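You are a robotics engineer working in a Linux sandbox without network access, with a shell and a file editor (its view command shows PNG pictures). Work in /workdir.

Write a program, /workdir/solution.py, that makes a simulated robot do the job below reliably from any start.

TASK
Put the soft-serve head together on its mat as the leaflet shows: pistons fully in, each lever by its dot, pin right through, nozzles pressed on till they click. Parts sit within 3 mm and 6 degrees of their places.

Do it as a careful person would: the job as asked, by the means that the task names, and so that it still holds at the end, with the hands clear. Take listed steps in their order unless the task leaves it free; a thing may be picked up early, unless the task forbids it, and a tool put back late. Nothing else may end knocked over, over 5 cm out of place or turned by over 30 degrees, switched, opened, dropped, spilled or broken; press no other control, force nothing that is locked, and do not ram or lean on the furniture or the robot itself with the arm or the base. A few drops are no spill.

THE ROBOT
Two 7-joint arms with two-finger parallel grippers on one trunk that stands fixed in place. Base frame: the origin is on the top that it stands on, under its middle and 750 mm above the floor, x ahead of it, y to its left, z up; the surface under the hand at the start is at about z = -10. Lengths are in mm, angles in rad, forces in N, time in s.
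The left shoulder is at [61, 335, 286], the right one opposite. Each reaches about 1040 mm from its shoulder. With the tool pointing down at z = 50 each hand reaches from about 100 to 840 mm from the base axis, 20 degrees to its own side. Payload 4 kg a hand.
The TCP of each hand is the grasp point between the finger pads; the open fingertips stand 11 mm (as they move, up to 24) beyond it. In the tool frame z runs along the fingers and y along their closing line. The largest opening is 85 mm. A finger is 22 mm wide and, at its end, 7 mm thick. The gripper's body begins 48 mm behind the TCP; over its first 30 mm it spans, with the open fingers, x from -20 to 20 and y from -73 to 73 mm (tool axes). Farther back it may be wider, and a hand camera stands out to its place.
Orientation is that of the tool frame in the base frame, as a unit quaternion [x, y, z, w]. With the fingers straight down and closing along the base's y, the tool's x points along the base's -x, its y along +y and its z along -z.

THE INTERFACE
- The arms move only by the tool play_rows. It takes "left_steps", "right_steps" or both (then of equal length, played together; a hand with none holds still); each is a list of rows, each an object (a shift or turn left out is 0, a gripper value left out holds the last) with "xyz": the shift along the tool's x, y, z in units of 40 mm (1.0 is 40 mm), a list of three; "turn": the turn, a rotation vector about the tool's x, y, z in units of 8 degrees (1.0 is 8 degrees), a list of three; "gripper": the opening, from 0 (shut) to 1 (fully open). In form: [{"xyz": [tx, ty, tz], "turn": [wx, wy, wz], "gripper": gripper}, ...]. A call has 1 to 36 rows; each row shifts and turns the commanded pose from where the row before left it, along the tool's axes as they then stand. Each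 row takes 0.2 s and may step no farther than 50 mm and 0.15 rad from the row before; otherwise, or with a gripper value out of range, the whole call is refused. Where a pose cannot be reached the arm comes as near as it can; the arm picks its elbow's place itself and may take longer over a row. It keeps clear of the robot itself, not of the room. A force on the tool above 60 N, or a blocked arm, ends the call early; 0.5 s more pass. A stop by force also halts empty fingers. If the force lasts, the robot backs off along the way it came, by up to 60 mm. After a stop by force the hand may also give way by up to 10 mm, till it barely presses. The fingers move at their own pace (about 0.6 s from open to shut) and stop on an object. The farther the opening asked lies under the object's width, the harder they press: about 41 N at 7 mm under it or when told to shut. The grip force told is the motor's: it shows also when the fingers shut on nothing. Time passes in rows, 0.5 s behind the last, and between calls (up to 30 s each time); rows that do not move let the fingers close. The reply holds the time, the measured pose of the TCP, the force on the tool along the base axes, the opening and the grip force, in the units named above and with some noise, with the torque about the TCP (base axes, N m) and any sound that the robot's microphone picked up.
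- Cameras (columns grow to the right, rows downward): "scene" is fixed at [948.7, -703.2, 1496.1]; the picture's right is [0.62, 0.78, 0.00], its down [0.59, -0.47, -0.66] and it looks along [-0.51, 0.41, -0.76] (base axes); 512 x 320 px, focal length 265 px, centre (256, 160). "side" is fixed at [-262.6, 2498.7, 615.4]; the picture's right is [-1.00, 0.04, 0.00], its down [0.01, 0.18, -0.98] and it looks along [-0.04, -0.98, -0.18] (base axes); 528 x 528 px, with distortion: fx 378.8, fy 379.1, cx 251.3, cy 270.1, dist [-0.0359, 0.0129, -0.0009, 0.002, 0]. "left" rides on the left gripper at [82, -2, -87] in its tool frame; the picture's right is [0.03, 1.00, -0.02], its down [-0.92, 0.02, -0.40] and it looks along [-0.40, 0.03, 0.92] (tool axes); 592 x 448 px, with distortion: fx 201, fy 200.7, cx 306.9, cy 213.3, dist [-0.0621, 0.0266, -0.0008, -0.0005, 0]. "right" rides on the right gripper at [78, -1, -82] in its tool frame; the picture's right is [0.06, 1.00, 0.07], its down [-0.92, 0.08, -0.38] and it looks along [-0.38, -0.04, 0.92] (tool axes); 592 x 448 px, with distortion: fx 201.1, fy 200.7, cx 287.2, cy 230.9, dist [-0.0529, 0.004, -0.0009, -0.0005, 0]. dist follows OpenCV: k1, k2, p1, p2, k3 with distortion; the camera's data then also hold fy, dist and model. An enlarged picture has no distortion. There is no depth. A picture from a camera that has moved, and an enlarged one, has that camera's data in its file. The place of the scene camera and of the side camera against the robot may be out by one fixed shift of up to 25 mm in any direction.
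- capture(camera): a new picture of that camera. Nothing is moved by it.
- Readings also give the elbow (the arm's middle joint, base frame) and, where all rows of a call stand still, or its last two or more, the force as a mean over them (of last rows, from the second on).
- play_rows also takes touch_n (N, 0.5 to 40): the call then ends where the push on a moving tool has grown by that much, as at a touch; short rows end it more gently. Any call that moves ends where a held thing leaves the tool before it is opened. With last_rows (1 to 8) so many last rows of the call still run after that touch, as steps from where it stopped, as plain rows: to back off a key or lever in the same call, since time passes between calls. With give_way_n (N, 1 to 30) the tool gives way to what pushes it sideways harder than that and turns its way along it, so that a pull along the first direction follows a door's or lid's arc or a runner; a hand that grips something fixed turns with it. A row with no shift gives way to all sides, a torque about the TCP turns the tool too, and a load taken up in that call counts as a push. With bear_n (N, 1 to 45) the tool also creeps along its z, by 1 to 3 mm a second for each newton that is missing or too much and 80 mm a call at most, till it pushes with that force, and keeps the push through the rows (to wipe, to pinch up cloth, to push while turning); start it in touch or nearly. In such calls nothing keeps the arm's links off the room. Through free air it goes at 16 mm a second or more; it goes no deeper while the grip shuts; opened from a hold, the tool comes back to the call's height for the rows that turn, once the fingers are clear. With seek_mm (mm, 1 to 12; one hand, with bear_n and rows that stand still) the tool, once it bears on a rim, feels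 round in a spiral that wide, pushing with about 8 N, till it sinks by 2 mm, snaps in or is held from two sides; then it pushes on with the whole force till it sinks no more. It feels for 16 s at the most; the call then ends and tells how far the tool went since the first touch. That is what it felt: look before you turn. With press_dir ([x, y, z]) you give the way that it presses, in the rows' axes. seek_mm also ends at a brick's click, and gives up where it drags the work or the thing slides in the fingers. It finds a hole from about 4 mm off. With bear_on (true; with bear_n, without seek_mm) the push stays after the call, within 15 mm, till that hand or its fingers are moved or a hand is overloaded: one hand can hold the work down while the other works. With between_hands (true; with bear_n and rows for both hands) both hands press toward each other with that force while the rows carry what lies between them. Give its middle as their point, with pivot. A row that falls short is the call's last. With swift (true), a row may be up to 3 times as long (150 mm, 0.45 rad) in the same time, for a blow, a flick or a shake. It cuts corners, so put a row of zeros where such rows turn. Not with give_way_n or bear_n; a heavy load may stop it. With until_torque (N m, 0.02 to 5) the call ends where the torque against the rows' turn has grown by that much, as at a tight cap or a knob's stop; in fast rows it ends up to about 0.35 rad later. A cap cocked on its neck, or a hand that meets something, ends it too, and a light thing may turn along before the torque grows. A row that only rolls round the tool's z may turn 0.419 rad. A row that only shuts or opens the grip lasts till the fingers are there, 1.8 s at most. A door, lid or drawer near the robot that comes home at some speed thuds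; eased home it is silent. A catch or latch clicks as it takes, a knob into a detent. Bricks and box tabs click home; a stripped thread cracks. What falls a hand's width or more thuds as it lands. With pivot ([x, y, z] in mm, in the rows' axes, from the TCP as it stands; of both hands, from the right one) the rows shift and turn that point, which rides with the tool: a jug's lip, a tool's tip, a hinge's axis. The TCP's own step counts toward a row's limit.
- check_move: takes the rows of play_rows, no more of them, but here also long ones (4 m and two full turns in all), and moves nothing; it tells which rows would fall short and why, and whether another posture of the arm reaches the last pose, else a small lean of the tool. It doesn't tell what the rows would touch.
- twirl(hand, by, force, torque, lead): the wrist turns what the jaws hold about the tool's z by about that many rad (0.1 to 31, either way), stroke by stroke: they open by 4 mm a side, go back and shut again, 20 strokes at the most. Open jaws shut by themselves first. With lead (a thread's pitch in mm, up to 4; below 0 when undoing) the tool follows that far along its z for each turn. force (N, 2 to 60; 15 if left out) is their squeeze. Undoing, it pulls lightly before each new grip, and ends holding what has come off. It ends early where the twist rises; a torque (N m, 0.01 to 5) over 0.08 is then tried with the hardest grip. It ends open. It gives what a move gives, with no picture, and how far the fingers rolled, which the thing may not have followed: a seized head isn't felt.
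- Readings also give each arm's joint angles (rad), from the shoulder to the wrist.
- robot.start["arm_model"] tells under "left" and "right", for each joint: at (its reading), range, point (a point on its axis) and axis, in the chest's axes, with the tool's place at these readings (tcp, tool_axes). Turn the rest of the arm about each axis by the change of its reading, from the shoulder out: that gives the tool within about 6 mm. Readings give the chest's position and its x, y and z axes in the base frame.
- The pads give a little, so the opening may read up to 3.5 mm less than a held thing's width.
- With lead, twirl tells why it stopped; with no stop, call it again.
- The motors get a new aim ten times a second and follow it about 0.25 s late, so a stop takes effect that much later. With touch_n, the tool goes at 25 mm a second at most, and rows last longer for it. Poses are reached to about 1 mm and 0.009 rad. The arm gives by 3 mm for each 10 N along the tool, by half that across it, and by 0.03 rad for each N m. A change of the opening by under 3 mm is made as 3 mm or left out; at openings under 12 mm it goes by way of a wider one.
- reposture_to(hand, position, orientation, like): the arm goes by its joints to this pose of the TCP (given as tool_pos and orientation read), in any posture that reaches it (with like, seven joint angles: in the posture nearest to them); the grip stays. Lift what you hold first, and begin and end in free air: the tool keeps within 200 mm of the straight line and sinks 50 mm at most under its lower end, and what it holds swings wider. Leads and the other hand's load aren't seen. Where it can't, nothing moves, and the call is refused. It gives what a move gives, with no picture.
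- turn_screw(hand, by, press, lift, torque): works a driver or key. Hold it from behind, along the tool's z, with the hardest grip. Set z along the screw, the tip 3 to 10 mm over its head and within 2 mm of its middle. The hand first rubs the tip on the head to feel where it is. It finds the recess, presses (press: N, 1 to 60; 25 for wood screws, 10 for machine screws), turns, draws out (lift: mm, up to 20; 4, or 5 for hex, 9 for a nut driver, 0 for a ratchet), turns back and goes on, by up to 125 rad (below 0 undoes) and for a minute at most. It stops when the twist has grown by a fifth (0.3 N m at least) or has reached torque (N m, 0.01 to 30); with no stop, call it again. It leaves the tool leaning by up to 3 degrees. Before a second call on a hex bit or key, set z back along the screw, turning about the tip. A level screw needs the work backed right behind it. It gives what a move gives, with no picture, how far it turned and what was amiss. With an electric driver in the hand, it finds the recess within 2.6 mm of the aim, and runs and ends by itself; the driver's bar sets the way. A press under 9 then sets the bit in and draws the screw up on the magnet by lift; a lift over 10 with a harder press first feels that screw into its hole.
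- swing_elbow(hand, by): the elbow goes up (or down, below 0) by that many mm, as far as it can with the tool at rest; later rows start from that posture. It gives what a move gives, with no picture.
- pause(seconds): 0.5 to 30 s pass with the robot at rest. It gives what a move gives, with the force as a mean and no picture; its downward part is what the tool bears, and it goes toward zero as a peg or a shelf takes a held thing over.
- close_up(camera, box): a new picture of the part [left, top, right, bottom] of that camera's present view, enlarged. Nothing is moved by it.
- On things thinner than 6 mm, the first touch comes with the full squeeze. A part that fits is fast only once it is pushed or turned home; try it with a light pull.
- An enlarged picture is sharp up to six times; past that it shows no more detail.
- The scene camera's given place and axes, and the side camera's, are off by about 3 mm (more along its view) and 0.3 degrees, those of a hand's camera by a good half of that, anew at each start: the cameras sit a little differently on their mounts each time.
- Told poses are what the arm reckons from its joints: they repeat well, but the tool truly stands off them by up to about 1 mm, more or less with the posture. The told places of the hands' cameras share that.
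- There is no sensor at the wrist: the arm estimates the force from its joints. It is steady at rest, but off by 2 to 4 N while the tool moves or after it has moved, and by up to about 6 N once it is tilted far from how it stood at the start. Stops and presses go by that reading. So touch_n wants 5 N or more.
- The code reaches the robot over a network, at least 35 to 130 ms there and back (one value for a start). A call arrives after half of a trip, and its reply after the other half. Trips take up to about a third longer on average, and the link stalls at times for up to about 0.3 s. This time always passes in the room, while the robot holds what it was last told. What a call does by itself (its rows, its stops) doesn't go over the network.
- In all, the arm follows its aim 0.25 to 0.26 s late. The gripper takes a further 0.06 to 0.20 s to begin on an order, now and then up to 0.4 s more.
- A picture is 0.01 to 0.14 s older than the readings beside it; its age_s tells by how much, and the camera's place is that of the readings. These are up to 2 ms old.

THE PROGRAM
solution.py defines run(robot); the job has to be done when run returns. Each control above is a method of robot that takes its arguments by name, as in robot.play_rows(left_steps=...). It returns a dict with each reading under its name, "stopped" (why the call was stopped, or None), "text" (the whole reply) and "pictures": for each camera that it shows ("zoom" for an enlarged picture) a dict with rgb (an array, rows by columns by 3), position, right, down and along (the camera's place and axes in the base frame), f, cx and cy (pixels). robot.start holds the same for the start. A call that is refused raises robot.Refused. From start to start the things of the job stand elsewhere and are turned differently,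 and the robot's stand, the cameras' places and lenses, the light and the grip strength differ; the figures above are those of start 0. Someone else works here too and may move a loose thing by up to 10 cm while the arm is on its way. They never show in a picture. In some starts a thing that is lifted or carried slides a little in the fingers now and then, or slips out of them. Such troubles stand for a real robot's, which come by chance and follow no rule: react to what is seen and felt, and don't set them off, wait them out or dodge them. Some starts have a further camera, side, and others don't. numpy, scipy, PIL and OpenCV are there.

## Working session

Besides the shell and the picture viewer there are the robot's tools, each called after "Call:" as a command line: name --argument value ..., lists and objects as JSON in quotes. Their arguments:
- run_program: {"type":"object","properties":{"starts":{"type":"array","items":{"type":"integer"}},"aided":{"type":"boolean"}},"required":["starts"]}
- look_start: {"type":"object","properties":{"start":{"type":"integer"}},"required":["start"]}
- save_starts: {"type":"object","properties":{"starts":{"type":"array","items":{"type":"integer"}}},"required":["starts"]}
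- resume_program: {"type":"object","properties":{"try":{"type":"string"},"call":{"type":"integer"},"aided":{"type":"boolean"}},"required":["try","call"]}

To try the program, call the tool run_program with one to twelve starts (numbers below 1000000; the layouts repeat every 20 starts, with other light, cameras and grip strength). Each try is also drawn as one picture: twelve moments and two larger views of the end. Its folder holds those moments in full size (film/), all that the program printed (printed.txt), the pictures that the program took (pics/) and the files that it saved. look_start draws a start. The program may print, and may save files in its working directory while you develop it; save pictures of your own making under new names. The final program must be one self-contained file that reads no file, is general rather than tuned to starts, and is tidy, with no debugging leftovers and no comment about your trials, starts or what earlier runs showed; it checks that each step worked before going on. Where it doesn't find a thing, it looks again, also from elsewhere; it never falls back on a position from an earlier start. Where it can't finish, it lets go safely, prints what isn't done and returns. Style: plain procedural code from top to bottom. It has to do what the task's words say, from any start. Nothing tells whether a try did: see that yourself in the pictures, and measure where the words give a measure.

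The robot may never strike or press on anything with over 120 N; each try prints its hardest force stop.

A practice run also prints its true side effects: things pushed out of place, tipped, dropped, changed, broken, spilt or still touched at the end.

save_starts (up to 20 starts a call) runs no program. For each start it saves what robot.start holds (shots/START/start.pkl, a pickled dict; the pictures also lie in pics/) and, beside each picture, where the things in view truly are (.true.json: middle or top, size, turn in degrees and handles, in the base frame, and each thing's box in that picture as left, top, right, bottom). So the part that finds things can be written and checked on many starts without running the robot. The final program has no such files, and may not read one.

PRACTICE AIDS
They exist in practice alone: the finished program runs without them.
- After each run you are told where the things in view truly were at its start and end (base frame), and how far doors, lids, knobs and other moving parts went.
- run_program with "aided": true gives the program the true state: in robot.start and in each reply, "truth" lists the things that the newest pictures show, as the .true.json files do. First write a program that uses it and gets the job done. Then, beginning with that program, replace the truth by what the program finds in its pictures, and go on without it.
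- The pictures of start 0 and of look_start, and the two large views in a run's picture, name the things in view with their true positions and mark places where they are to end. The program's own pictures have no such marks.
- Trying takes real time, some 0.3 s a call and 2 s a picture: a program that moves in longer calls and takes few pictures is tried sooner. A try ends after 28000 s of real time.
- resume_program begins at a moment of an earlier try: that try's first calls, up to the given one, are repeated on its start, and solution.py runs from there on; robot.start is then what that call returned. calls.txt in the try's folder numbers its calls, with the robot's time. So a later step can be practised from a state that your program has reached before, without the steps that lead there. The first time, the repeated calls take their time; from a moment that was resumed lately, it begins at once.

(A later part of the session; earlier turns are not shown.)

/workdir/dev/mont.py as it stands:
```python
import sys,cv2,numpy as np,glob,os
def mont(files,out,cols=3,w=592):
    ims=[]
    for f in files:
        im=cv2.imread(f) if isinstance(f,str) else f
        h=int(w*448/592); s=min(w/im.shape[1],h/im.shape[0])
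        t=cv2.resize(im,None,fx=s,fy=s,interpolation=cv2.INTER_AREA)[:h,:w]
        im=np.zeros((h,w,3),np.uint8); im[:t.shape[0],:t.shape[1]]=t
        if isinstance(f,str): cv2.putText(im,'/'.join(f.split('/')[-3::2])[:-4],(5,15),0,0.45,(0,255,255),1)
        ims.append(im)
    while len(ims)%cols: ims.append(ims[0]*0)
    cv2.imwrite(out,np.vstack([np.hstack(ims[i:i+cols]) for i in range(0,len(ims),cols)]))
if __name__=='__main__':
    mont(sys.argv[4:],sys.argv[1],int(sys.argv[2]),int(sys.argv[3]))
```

View /workdir/v/a.jpg

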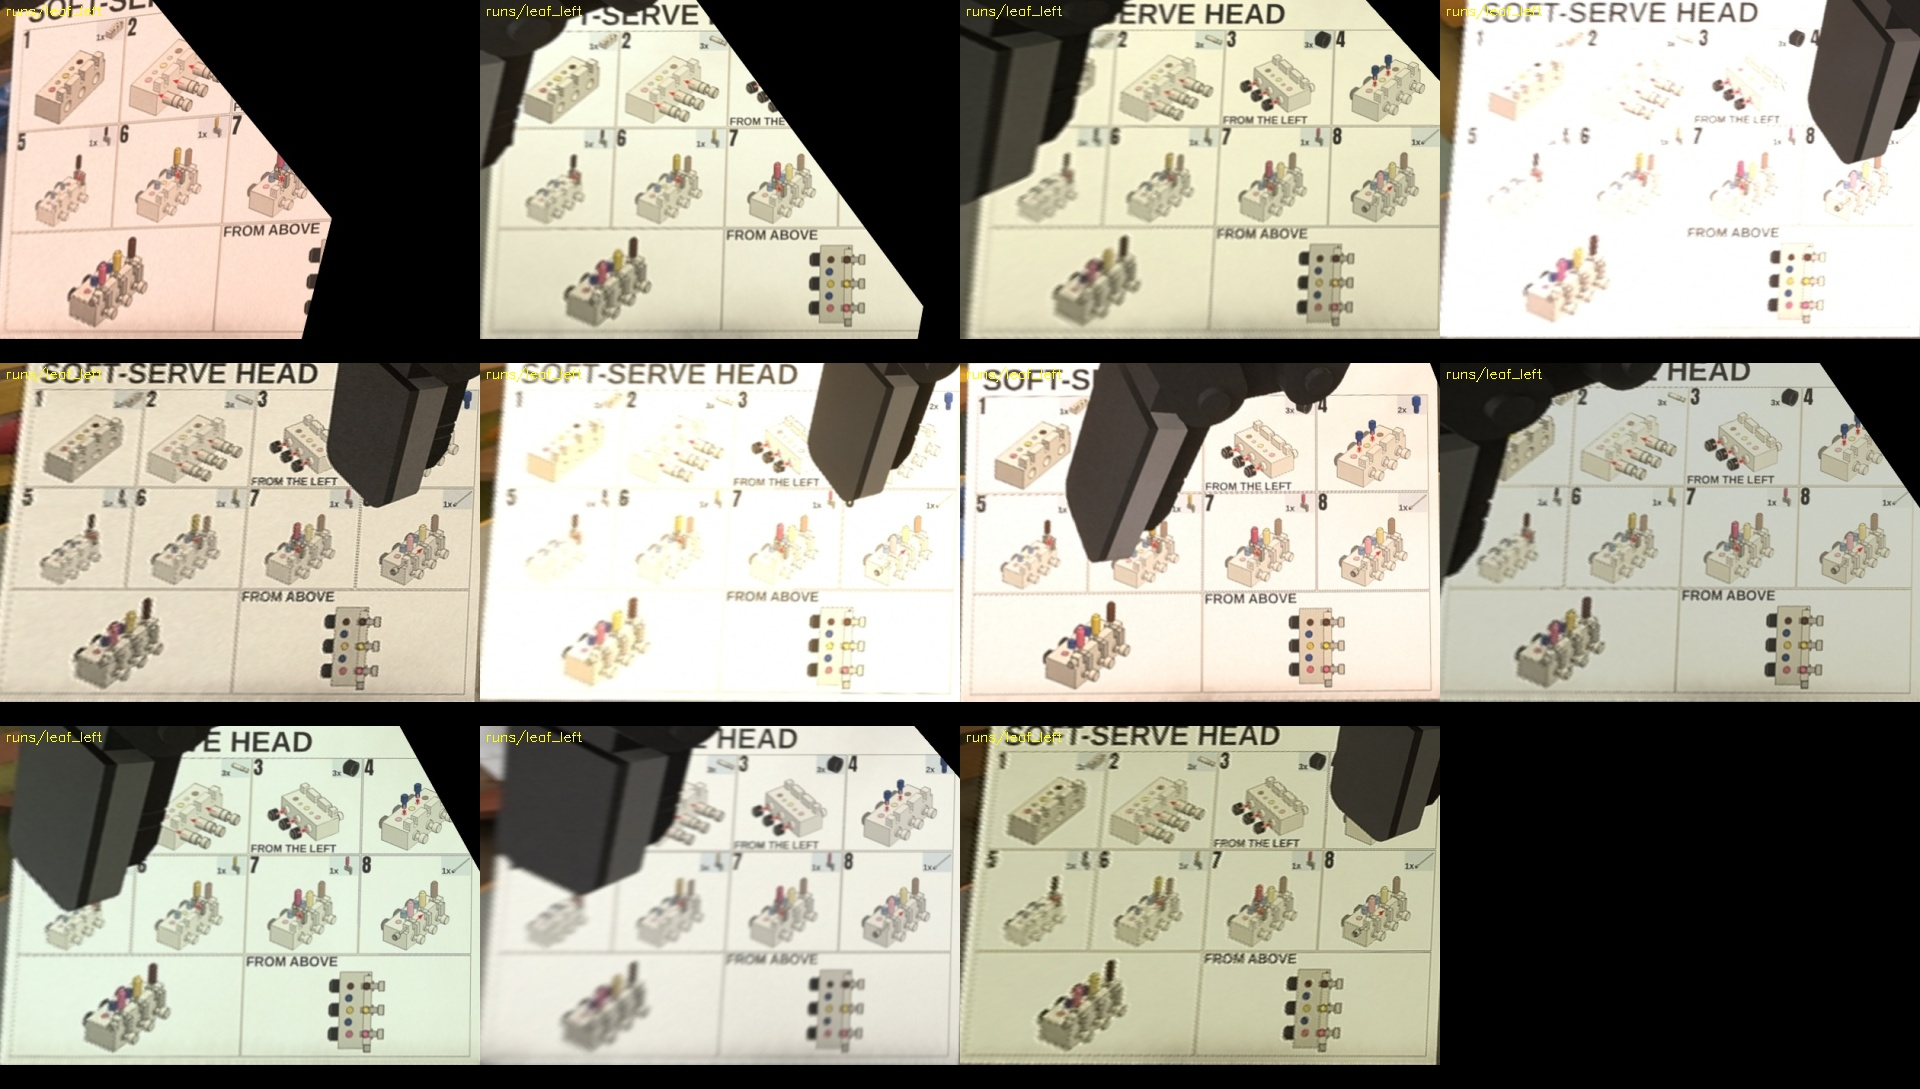

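Call:
run_program --starts '[140,141,145,146,147,148,149,150,151,152,155,158]' --aided true

```text
start 140: the program ran to its end; ended at 965 s after 546 calls; force stops 0; side effects: none; picture: runs/027_start140/film.png
truly, at the start (base frame, mm): piston middle [423.0, 436.0, 16.0], turned 57.0 degrees; piston middle [384.0, 376.0, 16.0], turned -123.0 degrees; piston middle [345.0, 316.0, 16.0], turned -123.0 degrees; pivot pin middle [297.0, 431.0, 16.0], turned -33.0 degrees; brown lever middle [565.0, -168.0, 2.0], turned 92.0 degrees; yellow lever middle [832.0, -61.0, 13.0], turned -30.0 degrees; pink lever middle [665.0, -68.0, 7.0], turned -111.0 degrees; air bleed stopper middle [771.0, 23.0, 17.0], turned -102.0 degrees; air bleed stopper middle [713.0, -128.0, 17.0], turned -39.0 degrees; star nozzle middle [703.0, 49.0, 18.0], turned 27.0 degrees; star nozzle middle [639.0, 17.0, 18.0], turned -25.0 degrees; star nozzle middle [575.0, -16.0, 18.0], turned -90.0 degrees; piston drying board middle [356.0, 394.0, 4.0], turned 147.0 degrees; blue napkin middle [275.0, -458.0, 7.0], its own corners [[397.0, -472.0, -9.0], [357.0, -387.0, -9.0], [183.0, -504.0, -9.0], [329.0, -508.0, 15.0]], 25% lying open; dispenser block middle [508.0, 138.0, 29.0], turned 34.0 degrees; rubber bar mat middle [496.0, 155.0, -7.0], turned 124.0 degrees
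truly, at the end (base frame, mm): piston middle [459.0, 127.0, 19.0], turned 34.0 degrees; piston middle [500.0, 154.0, 19.0], turned 34.0 degrees; piston middle [542.0, 182.0, 19.0], turned 34.0 degrees; pivot pin middle [500.0, 166.0, 52.0], turned -56.0 degrees; brown lever middle [452.0, 137.0, 70.0], turned 34.0 degrees; yellow lever middle [493.0, 166.0, 70.0], turned 34.0 degrees; pink lever middle [535.0, 193.0, 70.0], turned 34.0 degrees; air bleed stopper middle [538.0, 142.0, 40.0], turned -26.0 degrees; air bleed stopper middle [497.0, 115.0, 40.0], turned -101.0 degrees; star nozzle middle [494.0, 74.0, 19.0], turned 31.0 degrees; star nozzle middle [577.0, 130.0, 19.0], turned 34.0 degrees; star nozzle middle [536.0, 102.0, 20.0], turned 35.0 degrees; piston drying board middle [355.0, 395.0, 4.0], turned 147.0 degrees; blue napkin middle [275.0, -458.0, 7.0], its own corners [[397.0, -472.0, -9.0], [357.0, -387.0, -9.0], [183.0, -504.0, -9.0], [329.0, -508.0, 15.0]], 25% lying open; dispenser block middle [513.0, 136.0, 29.0], turned 34.0 degrees; rubber bar mat middle [496.0, 155.0, -7.0], turned 124.0 degrees
the nozzle can't be seated or passed on as it is held
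the nozzle can't be seated or passed on as it is held
The head is put together.

start 141: the program ran to its end; ended at 1144 s after 635 calls; force stops 0; side effects: none; picture: runs/027_start141/film.png
truly, at the start (base frame, mm): piston middle [608.0, 169.0, 25.0], turned 161.0 degrees; piston middle [542.0, 191.0, 25.0], turned 161.0 degrees; piston middle [476.0, 213.0, 25.0], turned 161.0 degrees; pivot pin middle [573.0, 286.0, 25.0], turned -109.0 degrees; brown lever middle [444.0, -387.0, 14.0], turned -15.0 degrees; yellow lever middle [645.0, -474.0, 16.0], turned -118.0 degrees; pink lever middle [578.0, -493.0, 57.0], turned 147.0 degrees; air bleed stopper middle [471.0, -455.0, 25.0], turned 33.0 degrees; air bleed stopper middle [591.0, -421.0, 25.0], turned -22.0 degrees; star nozzle middle [652.0, -351.0, 26.0], turned -99.0 degrees; star nozzle middle [586.0, -340.0, 26.0], turned 167.0 degrees; star nozzle middle [513.0, -325.0, 26.0], turned 79.0 degrees; dispenser block middle [551.0, -119.0, 38.0], turned 1.0 degrees; soft-serve head leaflet middle [267.0, -54.0, 132.0], turned 99.0 degrees; rubber bar mat middle [551.0, -99.0, 3.0], turned 91.0 degrees; lever drying board middle [570.0, -399.0, 18.0], turned 77.0 degrees
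truly, at the end (base frame, mm): piston middle [608.0, -111.0, 28.0], turned -8.0 degrees; piston middle [560.0, -104.0, 28.0], turned -8.0 degrees; piston middle [512.0, -97.0, 28.0], turned -8.0 degrees; pivot pin middle [567.0, -95.0, 61.0], turned -98.0 degrees; brown lever middle [514.0, -85.0, 78.0], turned -8.0 degrees; yellow lever middle [562.0, -92.0, 78.0], turned -8.0 degrees; pink lever middle [610.0, -99.0, 78.0], turned -8.0 degrees; air bleed stopper middle [580.0, -137.0, 49.0], turned -123.0 degrees; air bleed stopper middle [531.0, -131.0, 49.0], turned 101.0 degrees; star nozzle middle [504.0, -158.0, 29.0], turned -8.0 degrees; star nozzle middle [600.0, -172.0, 29.0], turned -6.0 degrees; star nozzle middle [552.0, -164.0, 29.0], turned -9.0 degrees; lever drying board middle [570.0, -399.0, 18.0], turned 77.0 degrees; piston drying board middle [552.0, 222.0, 13.0], turned 71.0 degrees; dispenser block middle [557.0, -126.0, 38.0], turned -8.0 degrees
the piston slipped out of the fingers
the stopper slipped out of the fingers
the stopper is no longer where it lay
The head is put together.

start 145: the program ran to its end; ended at 873 s after 535 calls; force stops 0; side effects: none; picture: runs/027_start145/film.png
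truly, at the start (base frame, mm): piston middle [609.0, 226.0, 24.0], turned 165.0 degrees; piston middle [535.0, 246.0, 24.0], turned -15.0 degrees; piston middle [464.0, 265.0, 24.0], turned 165.0 degrees; pivot pin middle [563.0, 350.0, 24.0], turned -105.0 degrees; brown lever middle [550.0, -284.0, 26.0], turned 127.0 degrees; yellow lever middle [736.0, -396.0, 5.0], turned -35.0 degrees; pink lever middle [600.0, -300.0, 15.0], turned -151.0 degrees; air bleed stopper middle [540.0, -416.0, 25.0], turned 160.0 degrees; air bleed stopper middle [766.0, -256.0, 15.0], turned -73.0 degrees; star nozzle middle [682.0, -205.0, 26.0], turned -79.0 degrees; star nozzle middle [609.0, -222.0, 26.0], turned -62.0 degrees; star nozzle middle [536.0, -239.0, 26.0], turned -43.0 degrees; soft-serve head leaflet middle [303.0, -109.0, 130.0], turned 110.0 degrees; dispenser block middle [566.0, -40.0, 37.0], turned 9.0 degrees; rubber bar mat middle [562.0, -18.0, 0.0], turned 99.0 degrees; lever drying board middle [627.0, -286.0, 17.0], turned 103.0 degrees
truly, at the end (base frame, mm): piston middle [620.0, -10.0, 27.0], turned 7.0 degrees; piston middle [516.0, -23.0, 27.0], turned 7.0 degrees; piston middle [568.0, -16.0, 27.0], turned 7.0 degrees; pivot pin middle [573.0, -5.0, 62.0], turned -83.0 degrees; brown lever middle [515.0, -10.0, 80.0], turned 9.0 degrees; yellow lever middle [567.0, -3.0, 80.0], turned 7.0 degrees; pink lever middle [618.0, 3.0, 80.0], turned 7.0 degrees; air bleed stopper middle [547.0, -51.0, 49.0], turned -133.0 degrees; air bleed stopper middle [598.0, -45.0, 49.0], turned -22.0 degrees; star nozzle middle [524.0, -87.0, 27.0], turned 8.0 degrees; star nozzle middle [576.0, -81.0, 28.0], turned 7.0 degrees; star nozzle middle [628.0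, -75.0, 27.0], turned 8.0 degrees; piston drying board middle [545.0, 279.0, 12.0], turned 75.0 degrees; lever drying board middle [627.0, -288.0, 17.0], turned 103.0 degrees
The head is put together.

start 146: the program ran to its end; ended at 1120 s after 619 calls; force stops 0; side effects: none; picture: runs/027_start146/film.png
truly, at the start (base frame, mm): piston middle [618.0, 229.0, 22.0], turned 176.0 degrees; piston middle [548.0, 233.0, 22.0], turned 176.0 degrees; piston middle [478.0, 238.0, 22.0], turned 176.0 degrees; pivot pin middle [553.0, 333.0, 22.0], turned -94.0 degrees; brown lever middle [576.0, -390.0, 13.0], turned -51.0 degrees; yellow lever middle [773.0, -309.0, 7.0], turned 174.0 degrees; pink lever middle [629.0, -329.0, 52.0], turned 6.0 degrees; air bleed stopper middle [524.0, -427.0, 22.0], turned 26.0 degrees; air bleed stopper middle [722.0, -421.0, 13.0], turned -156.0 degrees; star nozzle middle [690.0, -253.0, 23.0], turned -163.0 degrees; star nozzle middle [619.0, -261.0, 23.0], turned -51.0 degrees; star nozzle middle [549.0, -267.0, 23.0], turned -98.0 degrees; soft-serve head leaflet middle [289.0, -34.0, 129.0], turned 98.0 degrees; dispenser block middle [570.0, -64.0, 35.0], turned 6.0 degrees; rubber bar mat middle [568.0, -42.0, 0.0], turned 96.0 degrees; piston drying board middle [550.0, 266.0, 10.0], turned 86.0 degrees
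truly, at the end (base frame, mm): piston middle [631.0, -43.0, 25.0], turned -1.0 degrees; piston middle [534.0, -42.0, 25.0], turned -1.0 degrees; piston middle [582.0, -42.0, 25.0], turned -1.0 degrees; pivot pin middle [588.0, -32.0, 58.0], turned -91.0 degrees; brown lever middle [534.0, -28.0, 75.0], turned -2.0 degrees; yellow lever middle [582.0, -30.0, 75.0], turned -2.0 degrees; pink lever middle [631.0, -30.0, 75.0], turned -1.0 degrees; air bleed stopper middle [557.0, -72.0, 46.0], turned -130.0 degrees; air bleed stopper middle [606.0, -72.0, 46.0], turned 36.0 degrees; star nozzle middle [581.0, -103.0, 25.0], turned -1.0 degrees; star nozzle middle [630.0, -103.0, 25.0], turned -1.0 degrees; star nozzle middle [533.0, -102.0, 25.0], turned -1.0 degrees; lever drying board middle [627.0, -321.0, 15.0], turned 96.0 degrees; piston drying board middle [551.0, 268.0, 10.0], turned 86.0 degrees
The head is put together.

start 147: the program ran to its end; ended at 1043 s after 581 calls; force stops 0; side effects: none; picture: runs/027_start147/film.png
truly, at the start (base frame, mm): piston middle [620.0, 31.0, 25.0], turned -9.0 degrees; piston middle [546.0, 43.0, 25.0], turned -9.0 degrees; piston middle [472.0, 55.0, 25.0], turned -9.0 degrees; pivot pin middle [563.0, 148.0, 25.0], turned 81.0 degrees; brown lever middle [352.0, -507.0, 13.0], turned 78.0 degrees; yellow lever middle [599.0, -562.0, 22.0], turned -96.0 degrees; pink lever middle [549.0, -490.0, 16.0], turned -104.0 degrees; air bleed stopper middle [640.0, -530.0, 16.0], turned 179.0 degrees; air bleed stopper middle [437.0, -548.0, 16.0], turned -36.0 degrees; star nozzle middle [594.0, -406.0, 27.0], turned -20.0 degrees; star nozzle middle [524.0, -379.0, 27.0], turned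 -103.0 degrees; star nozzle middle [453.0, -353.0, 27.0], turned -87.0 degrees; piston drying board middle [552.0, 77.0, 13.0], turned 81.0 degrees; dispenser block middle [500.0, -180.0, 39.0], turned -6.0 degrees; rubber bar mat middle [503.0, -160.0, 2.0], turned 84.0 degrees; soft-serve head leaflet middle [240.0, -63.0, 131.0], turned 74.0 degrees
truly, at the end (base frame, mm): piston middle [562.0, -169.0, 28.0], turned -10.0 degrees; piston middle [459.0, -151.0, 28.0], turned -10.0 degrees; piston middle [510.0, -160.0, 28.0], turned -10.0 degrees; pivot pin middle [518.0, -150.0, 63.0], turned 80.0 degrees; brown lever middle [461.0, -137.0, 82.0], turned -10.0 degrees; yellow lever middle [512.0, -146.0, 82.0], turned -10.0 degrees; pink lever middle [563.0, -156.0, 82.0], turned -10.0 degrees; air bleed stopper middle [479.0, -187.0, 50.0], turned -50.0 degrees; air bleed stopper middle [530.0, -196.0, 50.0], turned 34.0 degrees; star nozzle middle [550.0, -233.0, 29.0], turned -9.0 degrees; star nozzle middle [448.0, -215.0, 29.0], turned -8.0 degrees; star nozzle middle [499.0, -224.0, 29.0], turned -7.0 degrees; lever drying board middle [504.0, -443.0, 18.0], turned 70.0 degrees; dispenser block middle [506.0, -183.0, 39.0], turned -10.0 degrees; tea cup middle [117.0, 639.0, 214.0], turned 114.0 degrees; rubber bar mat middle [507.0, -160.0, 2.0], turned 87.0 degrees
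truly, parts that move: brown cake box inner wall turns from 90 (shut) to 0 (open) degrees: 0 at the start, 0 to 0 on the way, 0 at the end; brown cake box lid flap turns from 90 (shut) to 0 (open) degrees: 0 at the start, 0 to 0 on the way, 0 at the end
the brown lever can't be seated or passed on as it is held
The head is put together.

start 148: the program ran to its end; ended at 1116 s after 646 calls; force stops 0; side effects: none; picture: runs/027_start148/film.png
truly, at the start (base frame, mm): piston middle [495.0, 268.0, 23.0], turned 14.0 degrees; piston middle [425.0, 250.0, 23.0], turned -166.0 degrees; piston middle [354.0, 232.0, 23.0], turned -166.0 degrees; pivot pin middle [398.0, 352.0, 23.0], turned -76.0 degrees; brown lever middle [460.0, -366.0, 14.0], turned 100.0 degrees; yellow lever middle [700.0, -312.0, 11.0], turned -123.0 degrees; pink lever middle [612.0, -368.0, 57.0], turned -155.0 degrees; air bleed stopper middle [530.0, -357.0, 24.0], turned 167.0 degrees; air bleed stopper middle [692.0, -376.0, 14.0], turned 148.0 degrees; star nozzle middle [602.0, -208.0, 25.0], turned 21.0 degrees; star nozzle middle [533.0, -235.0, 25.0], turned 21.0 degrees; star nozzle middle [465.0, -262.0, 25.0], turned 21.0 degrees; piston drying board middle [416.0, 283.0, 11.0], turned 104.0 degrees; dispenser block middle [482.0, -49.0, 36.0], turned 10.0 degrees; rubber bar mat middle [478.0, -28.0, 0.0], turned 100.0 degrees; soft-serve head leaflet middle [197.0, -31.0, 130.0], turned 105.0 degrees
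truly, at the end (base frame, mm): piston middle [533.0, -25.0, 26.0], turned 10.0 degrees; piston middle [483.0, -34.0, 26.0], turned 10.0 degrees; piston middle [433.0, -42.0, 26.0], turned 10.0 degrees; pivot pin middle [487.0, -22.0, 60.0], turned -81.0 degrees; brown lever middle [430.0, -29.0, 79.0], turned 10.0 degrees; yellow lever middle [481.0, -21.0, 79.0], turned 9.0 degrees; pink lever middle [530.0, -12.0, 79.0], turned 10.0 degrees; air bleed stopper middle [463.0, -69.0, 48.0], turned 58.0 degrees; air bleed stopper middle [512.0, -61.0, 48.0], turned 149.0 degrees; star nozzle middle [543.0, -88.0, 27.0], turned 11.0 degrees; star nozzle middle [443.0, -105.0, 27.0], turned 11.0 degrees; star nozzle middle [493.0, -96.0, 27.0], turned 10.0 degrees; lever drying board middle [559.0, -293.0, 16.0], turned 112.0 degrees; piston drying board middle [416.0, 282.0, 11.0], turned 105.0 degrees
truly, parts that move: brown cake box lid flap turns from 90 (shut) to 0 (open) degrees: 0 at the start, 0 to 0 on the way, 0 at the end; brown cake box right side turns from 90 (shut) to 0 (open) degrees: 0 at the start, 0 to 0 on the way, 0 at the end
the piston didn't come between the fingers
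the piston didn't come between the fingers
the piston didn't come between the fingers
the piston didn't come between the fingers
the piston didn't come between the fingers
the piston didn't come between the fingers
the stopper is no longer where it lay
The head is put together.

start 149: the program ran to its end; ended at 1024 s after 564 calls; force stops 0; side effects: none; picture: runs/027_start149/film.png
truly, at the start (base frame, mm): piston middle [652.0, 182.0, 22.0], turned 161.0 degrees; piston middle [579.0, 207.0, 22.0], turned 161.0 degrees; piston middle [506.0, 233.0, 22.0], turned 161.0 degrees; pivot pin middle [614.0, 312.0, 22.0], turned -109.0 degrees; brown lever middle [567.0, -395.0, 13.0], turned -156.0 degrees; yellow lever middle [712.0, -401.0, 24.0], turned -157.0 degrees; pink lever middle [627.0, -353.0, 20.0], turned 13.0 degrees; air bleed stopper middle [502.0, -429.0, 23.0], turned 160.0 degrees; air bleed stopper middle [648.0, -368.0, 23.0], turned 173.0 degrees; star nozzle middle [656.0, -288.0, 24.0], turned -117.0 degrees; star nozzle middle [579.0, -303.0, 24.0], turned 10.0 degrees; star nozzle middle [503.0, -317.0, 24.0], turned 2.0 degrees; soft-serve head leaflet middle [273.0, -111.0, 127.0], turned 97.0 degrees; dispenser block middle [553.0, -97.0, 36.0], turned 3.0 degrees; rubber bar mat middle [552.0, -76.0, -3.0], turned 93.0 degrees; piston drying board middle [590.0, 241.0, 9.0], turned 71.0 degrees
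truly, at the end (base frame, mm): piston middle [614.0, -73.0, 24.0], turned -3.0 degrees; piston middle [507.0, -67.0, 24.0], turned -3.0 degrees; piston middle [560.0, -70.0, 24.0], turned -3.0 degrees; pivot pin middle [568.0, -59.0, 61.0], turned -93.0 degrees; brown lever middle [508.0, -53.0, 80.0], turned -3.0 degrees; yellow lever middle [561.0, -56.0, 80.0], turned -4.0 degrees; pink lever middle [616.0, -60.0, 80.0], turned -4.0 degrees; air bleed stopper middle [532.0, -102.0, 48.0], turned -167.0 degrees; air bleed stopper middle [586.0, -105.0, 47.0], turned -128.0 degrees; star nozzle middle [503.0, -134.0, 25.0], turned -3.0 degrees; star nozzle middle [611.0, -141.0, 25.0], turned -2.0 degrees; star nozzle middle [557.0, -138.0, 25.0], turned -2.0 degrees; lever drying board middle [594.0, -369.0, 15.0], turned 100.0 degrees; piston drying board middle [590.0, 241.0, 9.0], turned 71.0 degrees
truly, parts that move: brown cake box inner wall turns from 90 (shut) to 0 (open) degrees: 0 at the start, 0 to 0 on the way, 0 at the end
the stopper is no longer where it lay
the stopper is no longer where it lay
The head is put together.

start 150: the program ran to its end; ended at 1111 s after 644 calls; force stops 0; side effects: none; picture: runs/027_start150/film.png
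truly, at the start (base frame, mm): piston middle [670.0, 210.0, 26.0], turned 175.0 degrees; piston middle [595.0, 216.0, 26.0], turned 175.0 degrees; piston middle [518.0, 222.0, 26.0], turned -5.0 degrees; pivot pin middle [602.0, 324.0, 26.0], turned -95.0 degrees; brown lever middle [584.0, -403.0, 17.0], turned -144.0 degrees; yellow lever middle [757.0, -432.0, 17.0], turned -93.0 degrees; pink lever middle [650.0, -380.0, 43.0], turned 103.0 degrees; air bleed stopper middle [787.0, -384.0, 26.0], turned 122.0 degrees; air bleed stopper middle [608.0, -359.0, 26.0], turned -169.0 degrees; star nozzle middle [782.0, -319.0, 27.0], turned -91.0 degrees; star nozzle middle [712.0, -291.0, 27.0], turned -23.0 degrees; star nozzle middle [644.0, -262.0, 27.0], turned 54.0 degrees; piston drying board middle [597.0, 251.0, 13.0], turned 85.0 degrees; blue napkin middle [146.0, -475.0, 16.0], its own corners [[247.0, -545.0, -1.0], [252.0, -451.0, -1.0], [43.0, -473.0, -1.0], [170.0, -545.0, 23.0]], 25% lying open; soft-serve head leaflet middle [364.0, -157.0, 131.0], turned 103.0 degrees
truly, at the end (base frame, mm): piston middle [687.0, -35.0, 28.0], turned 3.0 degrees; piston middle [635.0, -38.0, 28.0], turned 3.0 degrees; piston middle [583.0, -40.0, 28.0], turned 3.0 degrees; pivot pin middle [640.0, -27.0, 64.0], turned -87.0 degrees; brown lever middle [582.0, -27.0, 83.0], turned 4.0 degrees; yellow lever middle [634.0, -24.0, 83.0], turned 2.0 degrees; pink lever middle [686.0, -21.0, 83.0], turned 2.0 degrees; air bleed stopper middle [663.0, -69.0, 51.0], turned 154.0 degrees; air bleed stopper middle [610.0, -71.0, 51.0], turned 143.0 degrees; star nozzle middle [586.0, -105.0, 29.0], turned 3.0 degrees; star nozzle middle [691.0, -101.0, 29.0], turned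 5.0 degrees; star nozzle middle [638.0, -103.0, 29.0], turned 4.0 degrees; lever drying board middle [689.0, -354.0, 19.0], turned 67.0 degrees; piston drying board middle [600.0, 250.0, 13.0], turned 87.0 degrees; soft-serve head leaflet middle [364.0, -157.0, 131.0], turned 103.0 degrees; blue napkin middle [146.0, -475.0, 16.0], its own corners [[247.0, -545.0, -1.0], [252.0, -451.0, -1.0], [43.0, -473.0, -1.0], [170.0, -545.0, 23.0]], 25% lying open
the piston didn't come between the fingers
the piston didn't come between the fingers
the piston didn't come between the fingers
the piston slipped out of the fingers
the piston didn't come between the fingers
the piston didn't come between the fingers
the piston didn't come between the fingers
The head is put together.

start 151: the program ran to its end; ended at 1007 s after 578 calls; force stops 0; side effects: none; picture: runs/027_start151/film.png
truly, at the start (base frame, mm): piston middle [686.0, 216.0, 22.0], turned 144.0 degrees; piston middle [627.0, 259.0, 22.0], turned 144.0 degrees; piston middle [568.0, 302.0, 22.0], turned 144.0 degrees; pivot pin middle [686.0, 343.0, 22.0], turned -126.0 degrees; brown lever middle [678.0, -490.0, 7.0], turned 126.0 degrees; yellow lever middle [789.0, -336.0, 13.0], turned 128.0 degrees; pink lever middle [690.0, -375.0, 13.0], turned -39.0 degrees; air bleed stopper middle [628.0, -428.0, 22.0], turned -36.0 degrees; air bleed stopper middle [830.0, -343.0, 22.0], turned -90.0 degrees; star nozzle middle [705.0, -238.0, 24.0], turned 37.0 degrees; star nozzle middle [646.0, -281.0, 23.0], turned -53.0 degrees; star nozzle middle [589.0, -325.0, 24.0], turned 39.0 degrees; soft-serve head leaflet middle [370.0, -100.0, 128.0], turned 92.0 degrees; dispenser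 block middle [640.0, -57.0, 35.0], turned 8.0 degrees; blue napkin middle [170.0, -490.0, 13.0], its own corners [[273.0, -556.0, -4.0], [275.0, -463.0, -4.0], [67.0, -491.0, -4.0], [196.0, -559.0, 20.0]], 25% lying open; piston drying board middle [646.0, 286.0, 10.0], turned 54.0 degrees
truly, at the end (base frame, mm): piston middle [693.0, -29.0, 24.0], turned 5.0 degrees; piston middle [643.0, -33.0, 24.0], turned 5.0 degrees; piston middle [592.0, -38.0, 24.0], turned 5.0 degrees; pivot pin middle [648.0, -22.0, 58.0], turned -86.0 degrees; brown lever middle [592.0, -24.0, 77.0], turned 4.0 degrees; yellow lever middle [642.0, -21.0, 77.0], turned 5.0 degrees; pink lever middle [692.0, -16.0, 77.0], turned 6.0 degrees; air bleed stopper middle [620.0, -66.0, 46.0], turned -36.0 degrees; air bleed stopper middle [670.0, -63.0, 46.0], turned -55.0 degrees; star nozzle middle [698.0, -92.0, 25.0], turned 6.0 degrees; star nozzle middle [598.0, -101.0, 25.0], turned 6.0 degrees; star nozzle middle [648.0, -97.0, 25.0], turned 6.0 degrees; lever drying board middle [687.0, -330.0, 15.0], turned 127.0 degrees; piston drying board middle [646.0, 286.0, 10.0], turned 54.0 degrees; blue napkin middle [170.0, -490.0, 13.0], its own corners [[273.0, -556.0, -4.0], [275.0, -463.0, -4.0], [67.0, -491.0, -4.0], [196.0, -559.0, 20.0]], 25% lying open
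the nozzle is no longer where it lay
the stopper slipped out of the fingers
The head is put together.

start 152: the program ran to its end; ended at 909 s after 530 calls; force stops 0; side effects: none; picture: runs/027_start152/film.png
truly, at the start (base frame, mm): piston middle [646.0, 112.0, 22.0], turned -4.0 degrees; piston middle [570.0, 118.0, 22.0], turned -4.0 degrees; piston middle [493.0, 124.0, 22.0], turned -3.0 degrees; pivot pin middle [578.0, 229.0, 22.0], turned -94.0 degrees; brown lever middle [450.0, -436.0, 10.0], turned 7.0 degrees; yellow lever middle [670.0, -491.0, 13.0], turned 177.0 degrees; pink lever middle [552.0, -448.0, 13.0], turned 95.0 degrees; air bleed stopper middle [707.0, -404.0, 23.0], turned 131.0 degrees; air bleed stopper middle [664.0, -453.0, 23.0], turned -147.0 degrees; star nozzle middle [665.0, -336.0, 24.0], turned -58.0 degrees; star nozzle middle [588.0, -329.0, 24.0], turned -5.0 degrees; star nozzle middle [518.0, -315.0, 24.0], turned -107.0 degrees; piston drying board middle [573.0, 154.0, 10.0], turned 86.0 degrees; lever drying board middle [585.0, -396.0, 15.0], turned 85.0 degrees; soft-serve head leaflet middle [283.0, -121.0, 127.0], turned 84.0 degrees; dispenser block middle [553.0, -138.0, 36.0], turned -2.0 degrees
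truly, at the end (base frame, mm): piston middle [611.0, -126.0, 25.0], turned -7.0 degrees; piston middle [558.0, -119.0, 25.0], turned -7.0 degrees; piston middle [505.0, -112.0, 25.0], turned -7.0 degrees; pivot pin middle [566.0, -109.0, 61.0], turned -97.0 degrees; brown lever middle [507.0, -99.0, 80.0], turned -8.0 degrees; yellow lever middle [560.0, -105.0, 80.0], turned -9.0 degrees; pink lever middle [613.0, -112.0, 80.0], turned -8.0 degrees; air bleed stopper middle [580.0, -155.0, 47.0], turned 49.0 degrees; air bleed stopper middle [528.0, -149.0, 47.0], turned -129.0 degrees; star nozzle middle [603.0, -192.0, 25.0], turned -7.0 degrees; star nozzle middle [497.0, -180.0, 26.0], turned -4.0 degrees; star nozzle middle [550.0, -185.0, 25.0], turned -7.0 degrees; lever drying board middle [585.0, -396.0, 15.0], turned 85.0 degrees; tea cup middle [108.0, 651.0, 210.0], turned 118.0 degrees; piston drying board middle [573.0, 155.0, 10.0], turned 85.0 degrees; dispenser block middle [555.0, -143.0, 36.0], turned -7.0 degrees
The head is put together.

start 155: the program ran to its end; ended at 1056 s after 594 calls; force stops 0; side effects: none; picture: runs/027_start155/film.png
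truly, at the start (base frame, mm): piston middle [645.0, 362.0, 22.0], turned 172.0 degrees; piston middle [572.0, 373.0, 23.0], turned 172.0 degrees; piston middle [499.0, 383.0, 22.0], turned 172.0 degrees; pivot pin middle [585.0, 477.0, 23.0], turned -98.0 degrees; brown lever middle [495.0, -323.0, 4.0], turned -134.0 degrees; yellow lever middle [596.0, -230.0, 14.0], turned -159.0 degrees; pink lever middle [483.0, -111.0, 14.0], turned 62.0 degrees; air bleed stopper middle [455.0, -178.0, 23.0], turned 20.0 degrees; air bleed stopper middle [655.0, -219.0, 13.0], turned -149.0 degrees; star nozzle middle [579.0, -91.0, 24.0], turned -9.0 degrees; star nozzle middle [506.0, -79.0, 24.0], turned -61.0 degrees; star nozzle middle [438.0, -67.0, 24.0], turned -13.0 degrees; piston drying board middle [576.0, 407.0, 10.0], turned 82.0 degrees; soft-serve head leaflet middle [233.0, 137.0, 129.0], turned 77.0 degrees; dispenser block middle [513.0, 100.0, 36.0], turned -11.0 degrees; lever drying board middle [499.0, -143.0, 16.0], turned 81.0 degrees
truly, at the end (base frame, mm): piston middle [569.0, 109.0, 25.0], turned -10.0 degrees; piston middle [519.0, 119.0, 25.0], turned -11.0 degrees; piston middle [468.0, 129.0, 25.0], turned -11.0 degrees; pivot pin middle [527.0, 128.0, 60.0], turned -100.0 degrees; brown lever middle [471.0, 141.0, 78.0], turned -10.0 degrees; yellow lever middle [521.0, 132.0, 78.0], turned -10.0 degrees; pink lever middle [571.0, 122.0, 78.0], turned -11.0 degrees; air bleed stopper middle [538.0, 83.0, 47.0], turned -71.0 degrees; air bleed stopper middle [487.0, 92.0, 47.0], turned 111.0 degrees; star nozzle middle [507.0, 56.0, 26.0], turned -11.0 degrees; star nozzle middle [557.0, 47.0, 26.0], turned -11.0 degrees; star nozzle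 middle [456.0, 65.0, 26.0], turned -11.0 degrees; piston drying board middle [576.0, 407.0, 10.0], turned 82.0 degrees; lever drying board middle [499.0, -143.0, 16.0], turned 81.0 degrees
the brown lever can't be seated or passed on as it is held
the brown lever can't be seated or passed on as it is held
the brown lever can't be seated or passed on as it is held
the brown lever can't be seated or passed on as it is held
the pink lever can't be seated or passed on as it is held
the pink lever can't be seated or passed on as it is held
The head is put together.

start 158: the program ran to its end; ended at 908 s after 553 calls; force stops 0; side effects: none; picture: runs/027_start158/film.png
truly, at the start (base frame, mm): piston middle [745.0, 187.0, 22.0], turned -156.0 degrees; piston middle [672.0, 154.0, 22.0], turned -156.0 degrees; piston middle [600.0, 121.0, 22.0], turned -156.0 degrees; pivot pin middle [624.0, 257.0, 23.0], turned -66.0 degrees; brown lever middle [624.0, -379.0, 13.0], turned -6.0 degrees; yellow lever middle [810.0, -442.0, 9.0], turned 166.0 degrees; pink lever middle [708.0, -389.0, 24.0], turned 140.0 degrees; air bleed stopper middle [532.0, -420.0, 23.0], turned 47.0 degrees; air bleed stopper middle [719.0, -461.0, 23.0], turned 166.0 degrees; star nozzle middle [753.0, -345.0, 24.0], turned -77.0 degrees; star nozzle middle [675.0, -325.0, 24.0], turned -15.0 degrees; star nozzle middle [598.0, -305.0, 24.0], turned -14.0 degrees; soft-serve head leaflet middle [353.0, -172.0, 127.0], turned 88.0 degrees; piston drying board middle [657.0, 187.0, 9.0], turned 114.0 degrees; dispenser block middle [628.0, -124.0, 36.0], turned 0.0 degrees; rubber bar mat middle [628.0, -105.0, -3.0], turned 90.0 degrees
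truly, at the end (base frame, mm): piston middle [638.0, -101.0, 24.0], turned -4.0 degrees; piston middle [583.0, -97.0, 24.0], turned -4.0 degrees; piston middle [693.0, -105.0, 24.0], turned -4.0 degrees; pivot pin middle [645.0, -89.0, 62.0], turned -94.0 degrees; brown lever middle [584.0, -82.0, 82.0], turned -6.0 degrees; yellow lever middle [639.0, -86.0, 82.0], turned -6.0 degrees; pink lever middle [694.0, -91.0, 82.0], turned -4.0 degrees; air bleed stopper middle [662.0, -137.0, 48.0], turned 35.0 degrees; air bleed stopper middle [608.0, -132.0, 48.0], turned -40.0 degrees; star nozzle middle [688.0, -174.0, 25.0], turned -3.0 degrees; star nozzle middle [578.0, -166.0, 25.0], turned -2.0 degrees; star nozzle middle [633.0, -170.0, 25.0], turned -2.0 degrees; lever drying board middle [661.0, -394.0, 15.0], turned 76.0 degrees; tea cup middle [159.0, 648.0, 209.0], turned 120.0 degrees; soft-serve head leaflet middle [353.0, -172.0, 127.0], turned 88.0 degrees; piston drying board middle [657.0, 187.0, 9.0], turned 115.0 degrees
The head is put together.
```

```bash
cd /workdir && ls runs/027_start141 | grep -v '^o0' && cat runs/027_start141/printed.txt | cut -c1-200 | head; cat dev/ev.py; cat dev/an.py dev/lg.py dev/seg.py
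```

```text
calls.txt
events.pkl
film
film.png
leaf_left.jpg
leaf_right.jpg
log.txt
pics
printed.txt
solution.py
the piston slipped out of the fingers
the stopper slipped out of the fingers
the stopper is no longer where it lay
The head is put together.
import sys, pickle, glob, time, io, json, os; sys.path.insert(0, '/workdir/dev')
for f in sorted(glob.glob('/workdir/src/*.py')): exec(compile(open(f).read(), f, 'exec'))
from mont import mont
np.set_printoptions(precision=2, suppress=True, linewidth=190)
@functools.lru_cache(4)
def pics(run):
    out = {}
    for f in glob.glob(run + '/pics/*.json'):
        if 'true' in f: continue
        p = json.load(open(f)); out[tuple(p['position']), p['f'], p['cx'], p['cy'], p.get('age_s')] = (f[:-4] + 'png', p)
    return out
class U(pickle.Unpickler):
    def persistent_load(s, p):
        if p[0] == 'none': return None
        if p[0] == 'plain': return p[1]
        if p[0] == 'form': return None if p[1] is None else gripper_shape(p[1])
        f, pic = pics(s.run)[p[1]['key']]; v = as_view(dict(pic, rgb=cv2.imread(f)[:, :, ::-1])); vars(v).update(p[1]); s.views.append(v); return v
def events(run, *names):
    run = run if os.path.isdir(run) else '/workdir/runs/' + run
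    out, f = [], open(run + '/events.pkl', 'rb')
    while True:
        try: name, n, truth, b = pickle.load(f)
        except Exception: return out
        def load(b=b):
            global look
            u = U(io.BytesIO(b)); u.run = run; u.views = []; a, k = u.load()
            for t in a[0].things + [x for x in a if hasattr(x, 'kind')]: resize(t, t.scale)
            for v in u.views:
                if hasattr(v, 'grey'): keep = look; look = lambda c, h: v; look_round(a[0], v.hand); look = keep
            return a
        if not names or name in names: out.append(Record(name=name, n=n, truth=truth, load=load))
NAMES = {'pin': 'pivot pin', 'nozzle': 'star nozzle', 'stopper': 'air bleed stopper', 'block': 'dispenser block'}
def terr(t, truth, pose=None):
    pose = t.pose if pose is None else pose; n = NAMES.get(t.kind, name_of(t))
    if pose is None or n not in truth: return np.full(3, np.nan)
    return min((middle(t.form, pose) - x for x in truth[n]), key=norm)
def draw(view, items, im=None, r=14):
    if im is None: im = view.rgb[:, :, ::-1].copy()
    for form, pose in items:
        P, D, W = outline(form, pose, view.pose[:3, 3]); P = P[W > 0]; W = W[W > 0]; k = visible(view, P, items)
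        for p, w in zip(project(view, P[k]), W[k]):
            cv2.circle(im, tuple(int(x) for x in np.round(p * 16)), r, (255, 0, 255) if w > .5 else (255, 128, 0), -1, cv2.LINE_AA, 4)
    return im
def runs(*ns): return [r for n in ns for r in sorted(glob.glob(f'/workdir/runs/{n:03d}_start*'), key=lambda r: int(r.split('start')[1]))]
"""an.py run [n]: the few lines before each setback"""
import sys, subprocess, re
out = subprocess.run(['python', '/workdir/dev/lg.py', sys.argv[1], '0', '9999', r'follow block True|enter|pick_up|let_go|feed|search|recognise \D*[012]?\d%|stand_aside.*True|fit_part|find_again|close_on.*True'], capture_output=True, text=True).stdout.splitlines()
out = [re.sub(r'^\d+ ', '', l).replace('the commanded pose is now the measured one', '').replace('hand=', '').replace('tool=', '').strip()[:125] for l in out]
n = int(sys.argv[2]) if len(sys.argv) > 2 else 7; last = 0
for i, l in enumerate(out):
    if 'withdraw' in l: print('*', ' | '.join(out[max(last, i - n):i])); last = i + 1
"""compact view of a log: lg.py run from to"""
import sys, re, glob
run = glob.glob(f'/workdir/runs/*{sys.argv[1]}')[0] if not sys.argv[1].startswith('/') else sys.argv[1]
a, b = (int(x) for x in (sys.argv[2:4] or (0, 99999))); skip = sys.argv[4] if len(sys.argv) > 4 else 'ZZZ'
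acc = []
def nums(s): return [float(x) for x in re.findall(r'-?\d+\.?\d*', s)]
def flush():
    if acc: print('   ', ' '.join(acc)); acc.clear()
def r1(s): return re.sub(r'\s+', ' ', re.sub(r'-?\d+\.\d*', lambda m: f'{float(m[0]):.1f}'.replace('-0.0', '0').replace('.0', ''), s)).replace('[ ', '[').replace(' ]', ']')
for l in open(run + '/log.txt'):
    m = re.match(r'\s*([\d.]+) #(\d+) c\d+ [. ]*(.*)', l)
    if not m: continue
    t, n, s = float(m[1]), int(m[2]), m[3]
    if not a <= n <= b or re.search(skip, s): continue
    if s.startswith(('best_push', 'aim ', 'pick_up ->')) or 'changed by as much' in s: continue
    if s.startswith('glide'):
        g = re.match(r'glide (\w)\w+ (.*?) ?(True|False) off \[(.*?)\] F \[(.*?)\] oth \[(.*?)\] (.*)', s)
        off, F, O = nums(g[4]), nums(g[5]), nums(g[6]); k = max(range(3), key=lambda i: abs(F[i]))
        p = nums(g[7]) or [0,0,0]; pos = p[2] if 'seat' in g[7] else p[k]
        acc.append(f"{'' if g[3]=='True' else '!'}{pos:.1f}/{off[k]:.0f}/{'xyz'[k]}{F[k]:.0f}"); continue
    flush()
    if s.startswith('follow'):
        g = re.match(r'follow (.*?) (True|False) (\S+) (\[.*?\]) ?(\d*)(.*)', s); s = f"f {g[1]} {'' if g[2]=='True' else 'NO '}{g[3]} g{g[5]}" + r1(re.sub(r'moved \[.*?\] \S+deg' if g[5] != '1' else 'ZZ', '', g[6]))
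    elif s.startswith(('insert', 'brace', 'search', 'enter', 'feed', 'press  ')): s = re.split(r'[{<]', s)[0][:30]
    else: s = r1(s)[:130]
    print(f'{t:.0f} #{n}', s)
flush()
"""seg.py run word: call ranges of fit_part for that kind"""
import sys, re
L=[(int(m[1]), m[2]) for l in open(f'/workdir/runs/{sys.argv[1]}/log.txt') if (m:=re.match(r'\s*[\d.]+ #(\d+) c\d+ [. ]*fit_part +(.*)', l))]+[(9999,'')]
k=[i for i,(n,s) in enumerate(L) if sys.argv[2] in s]
print(*((L[k[0]][0]+1, L[k[-1]+1][0]) if k else (0,0)))
```

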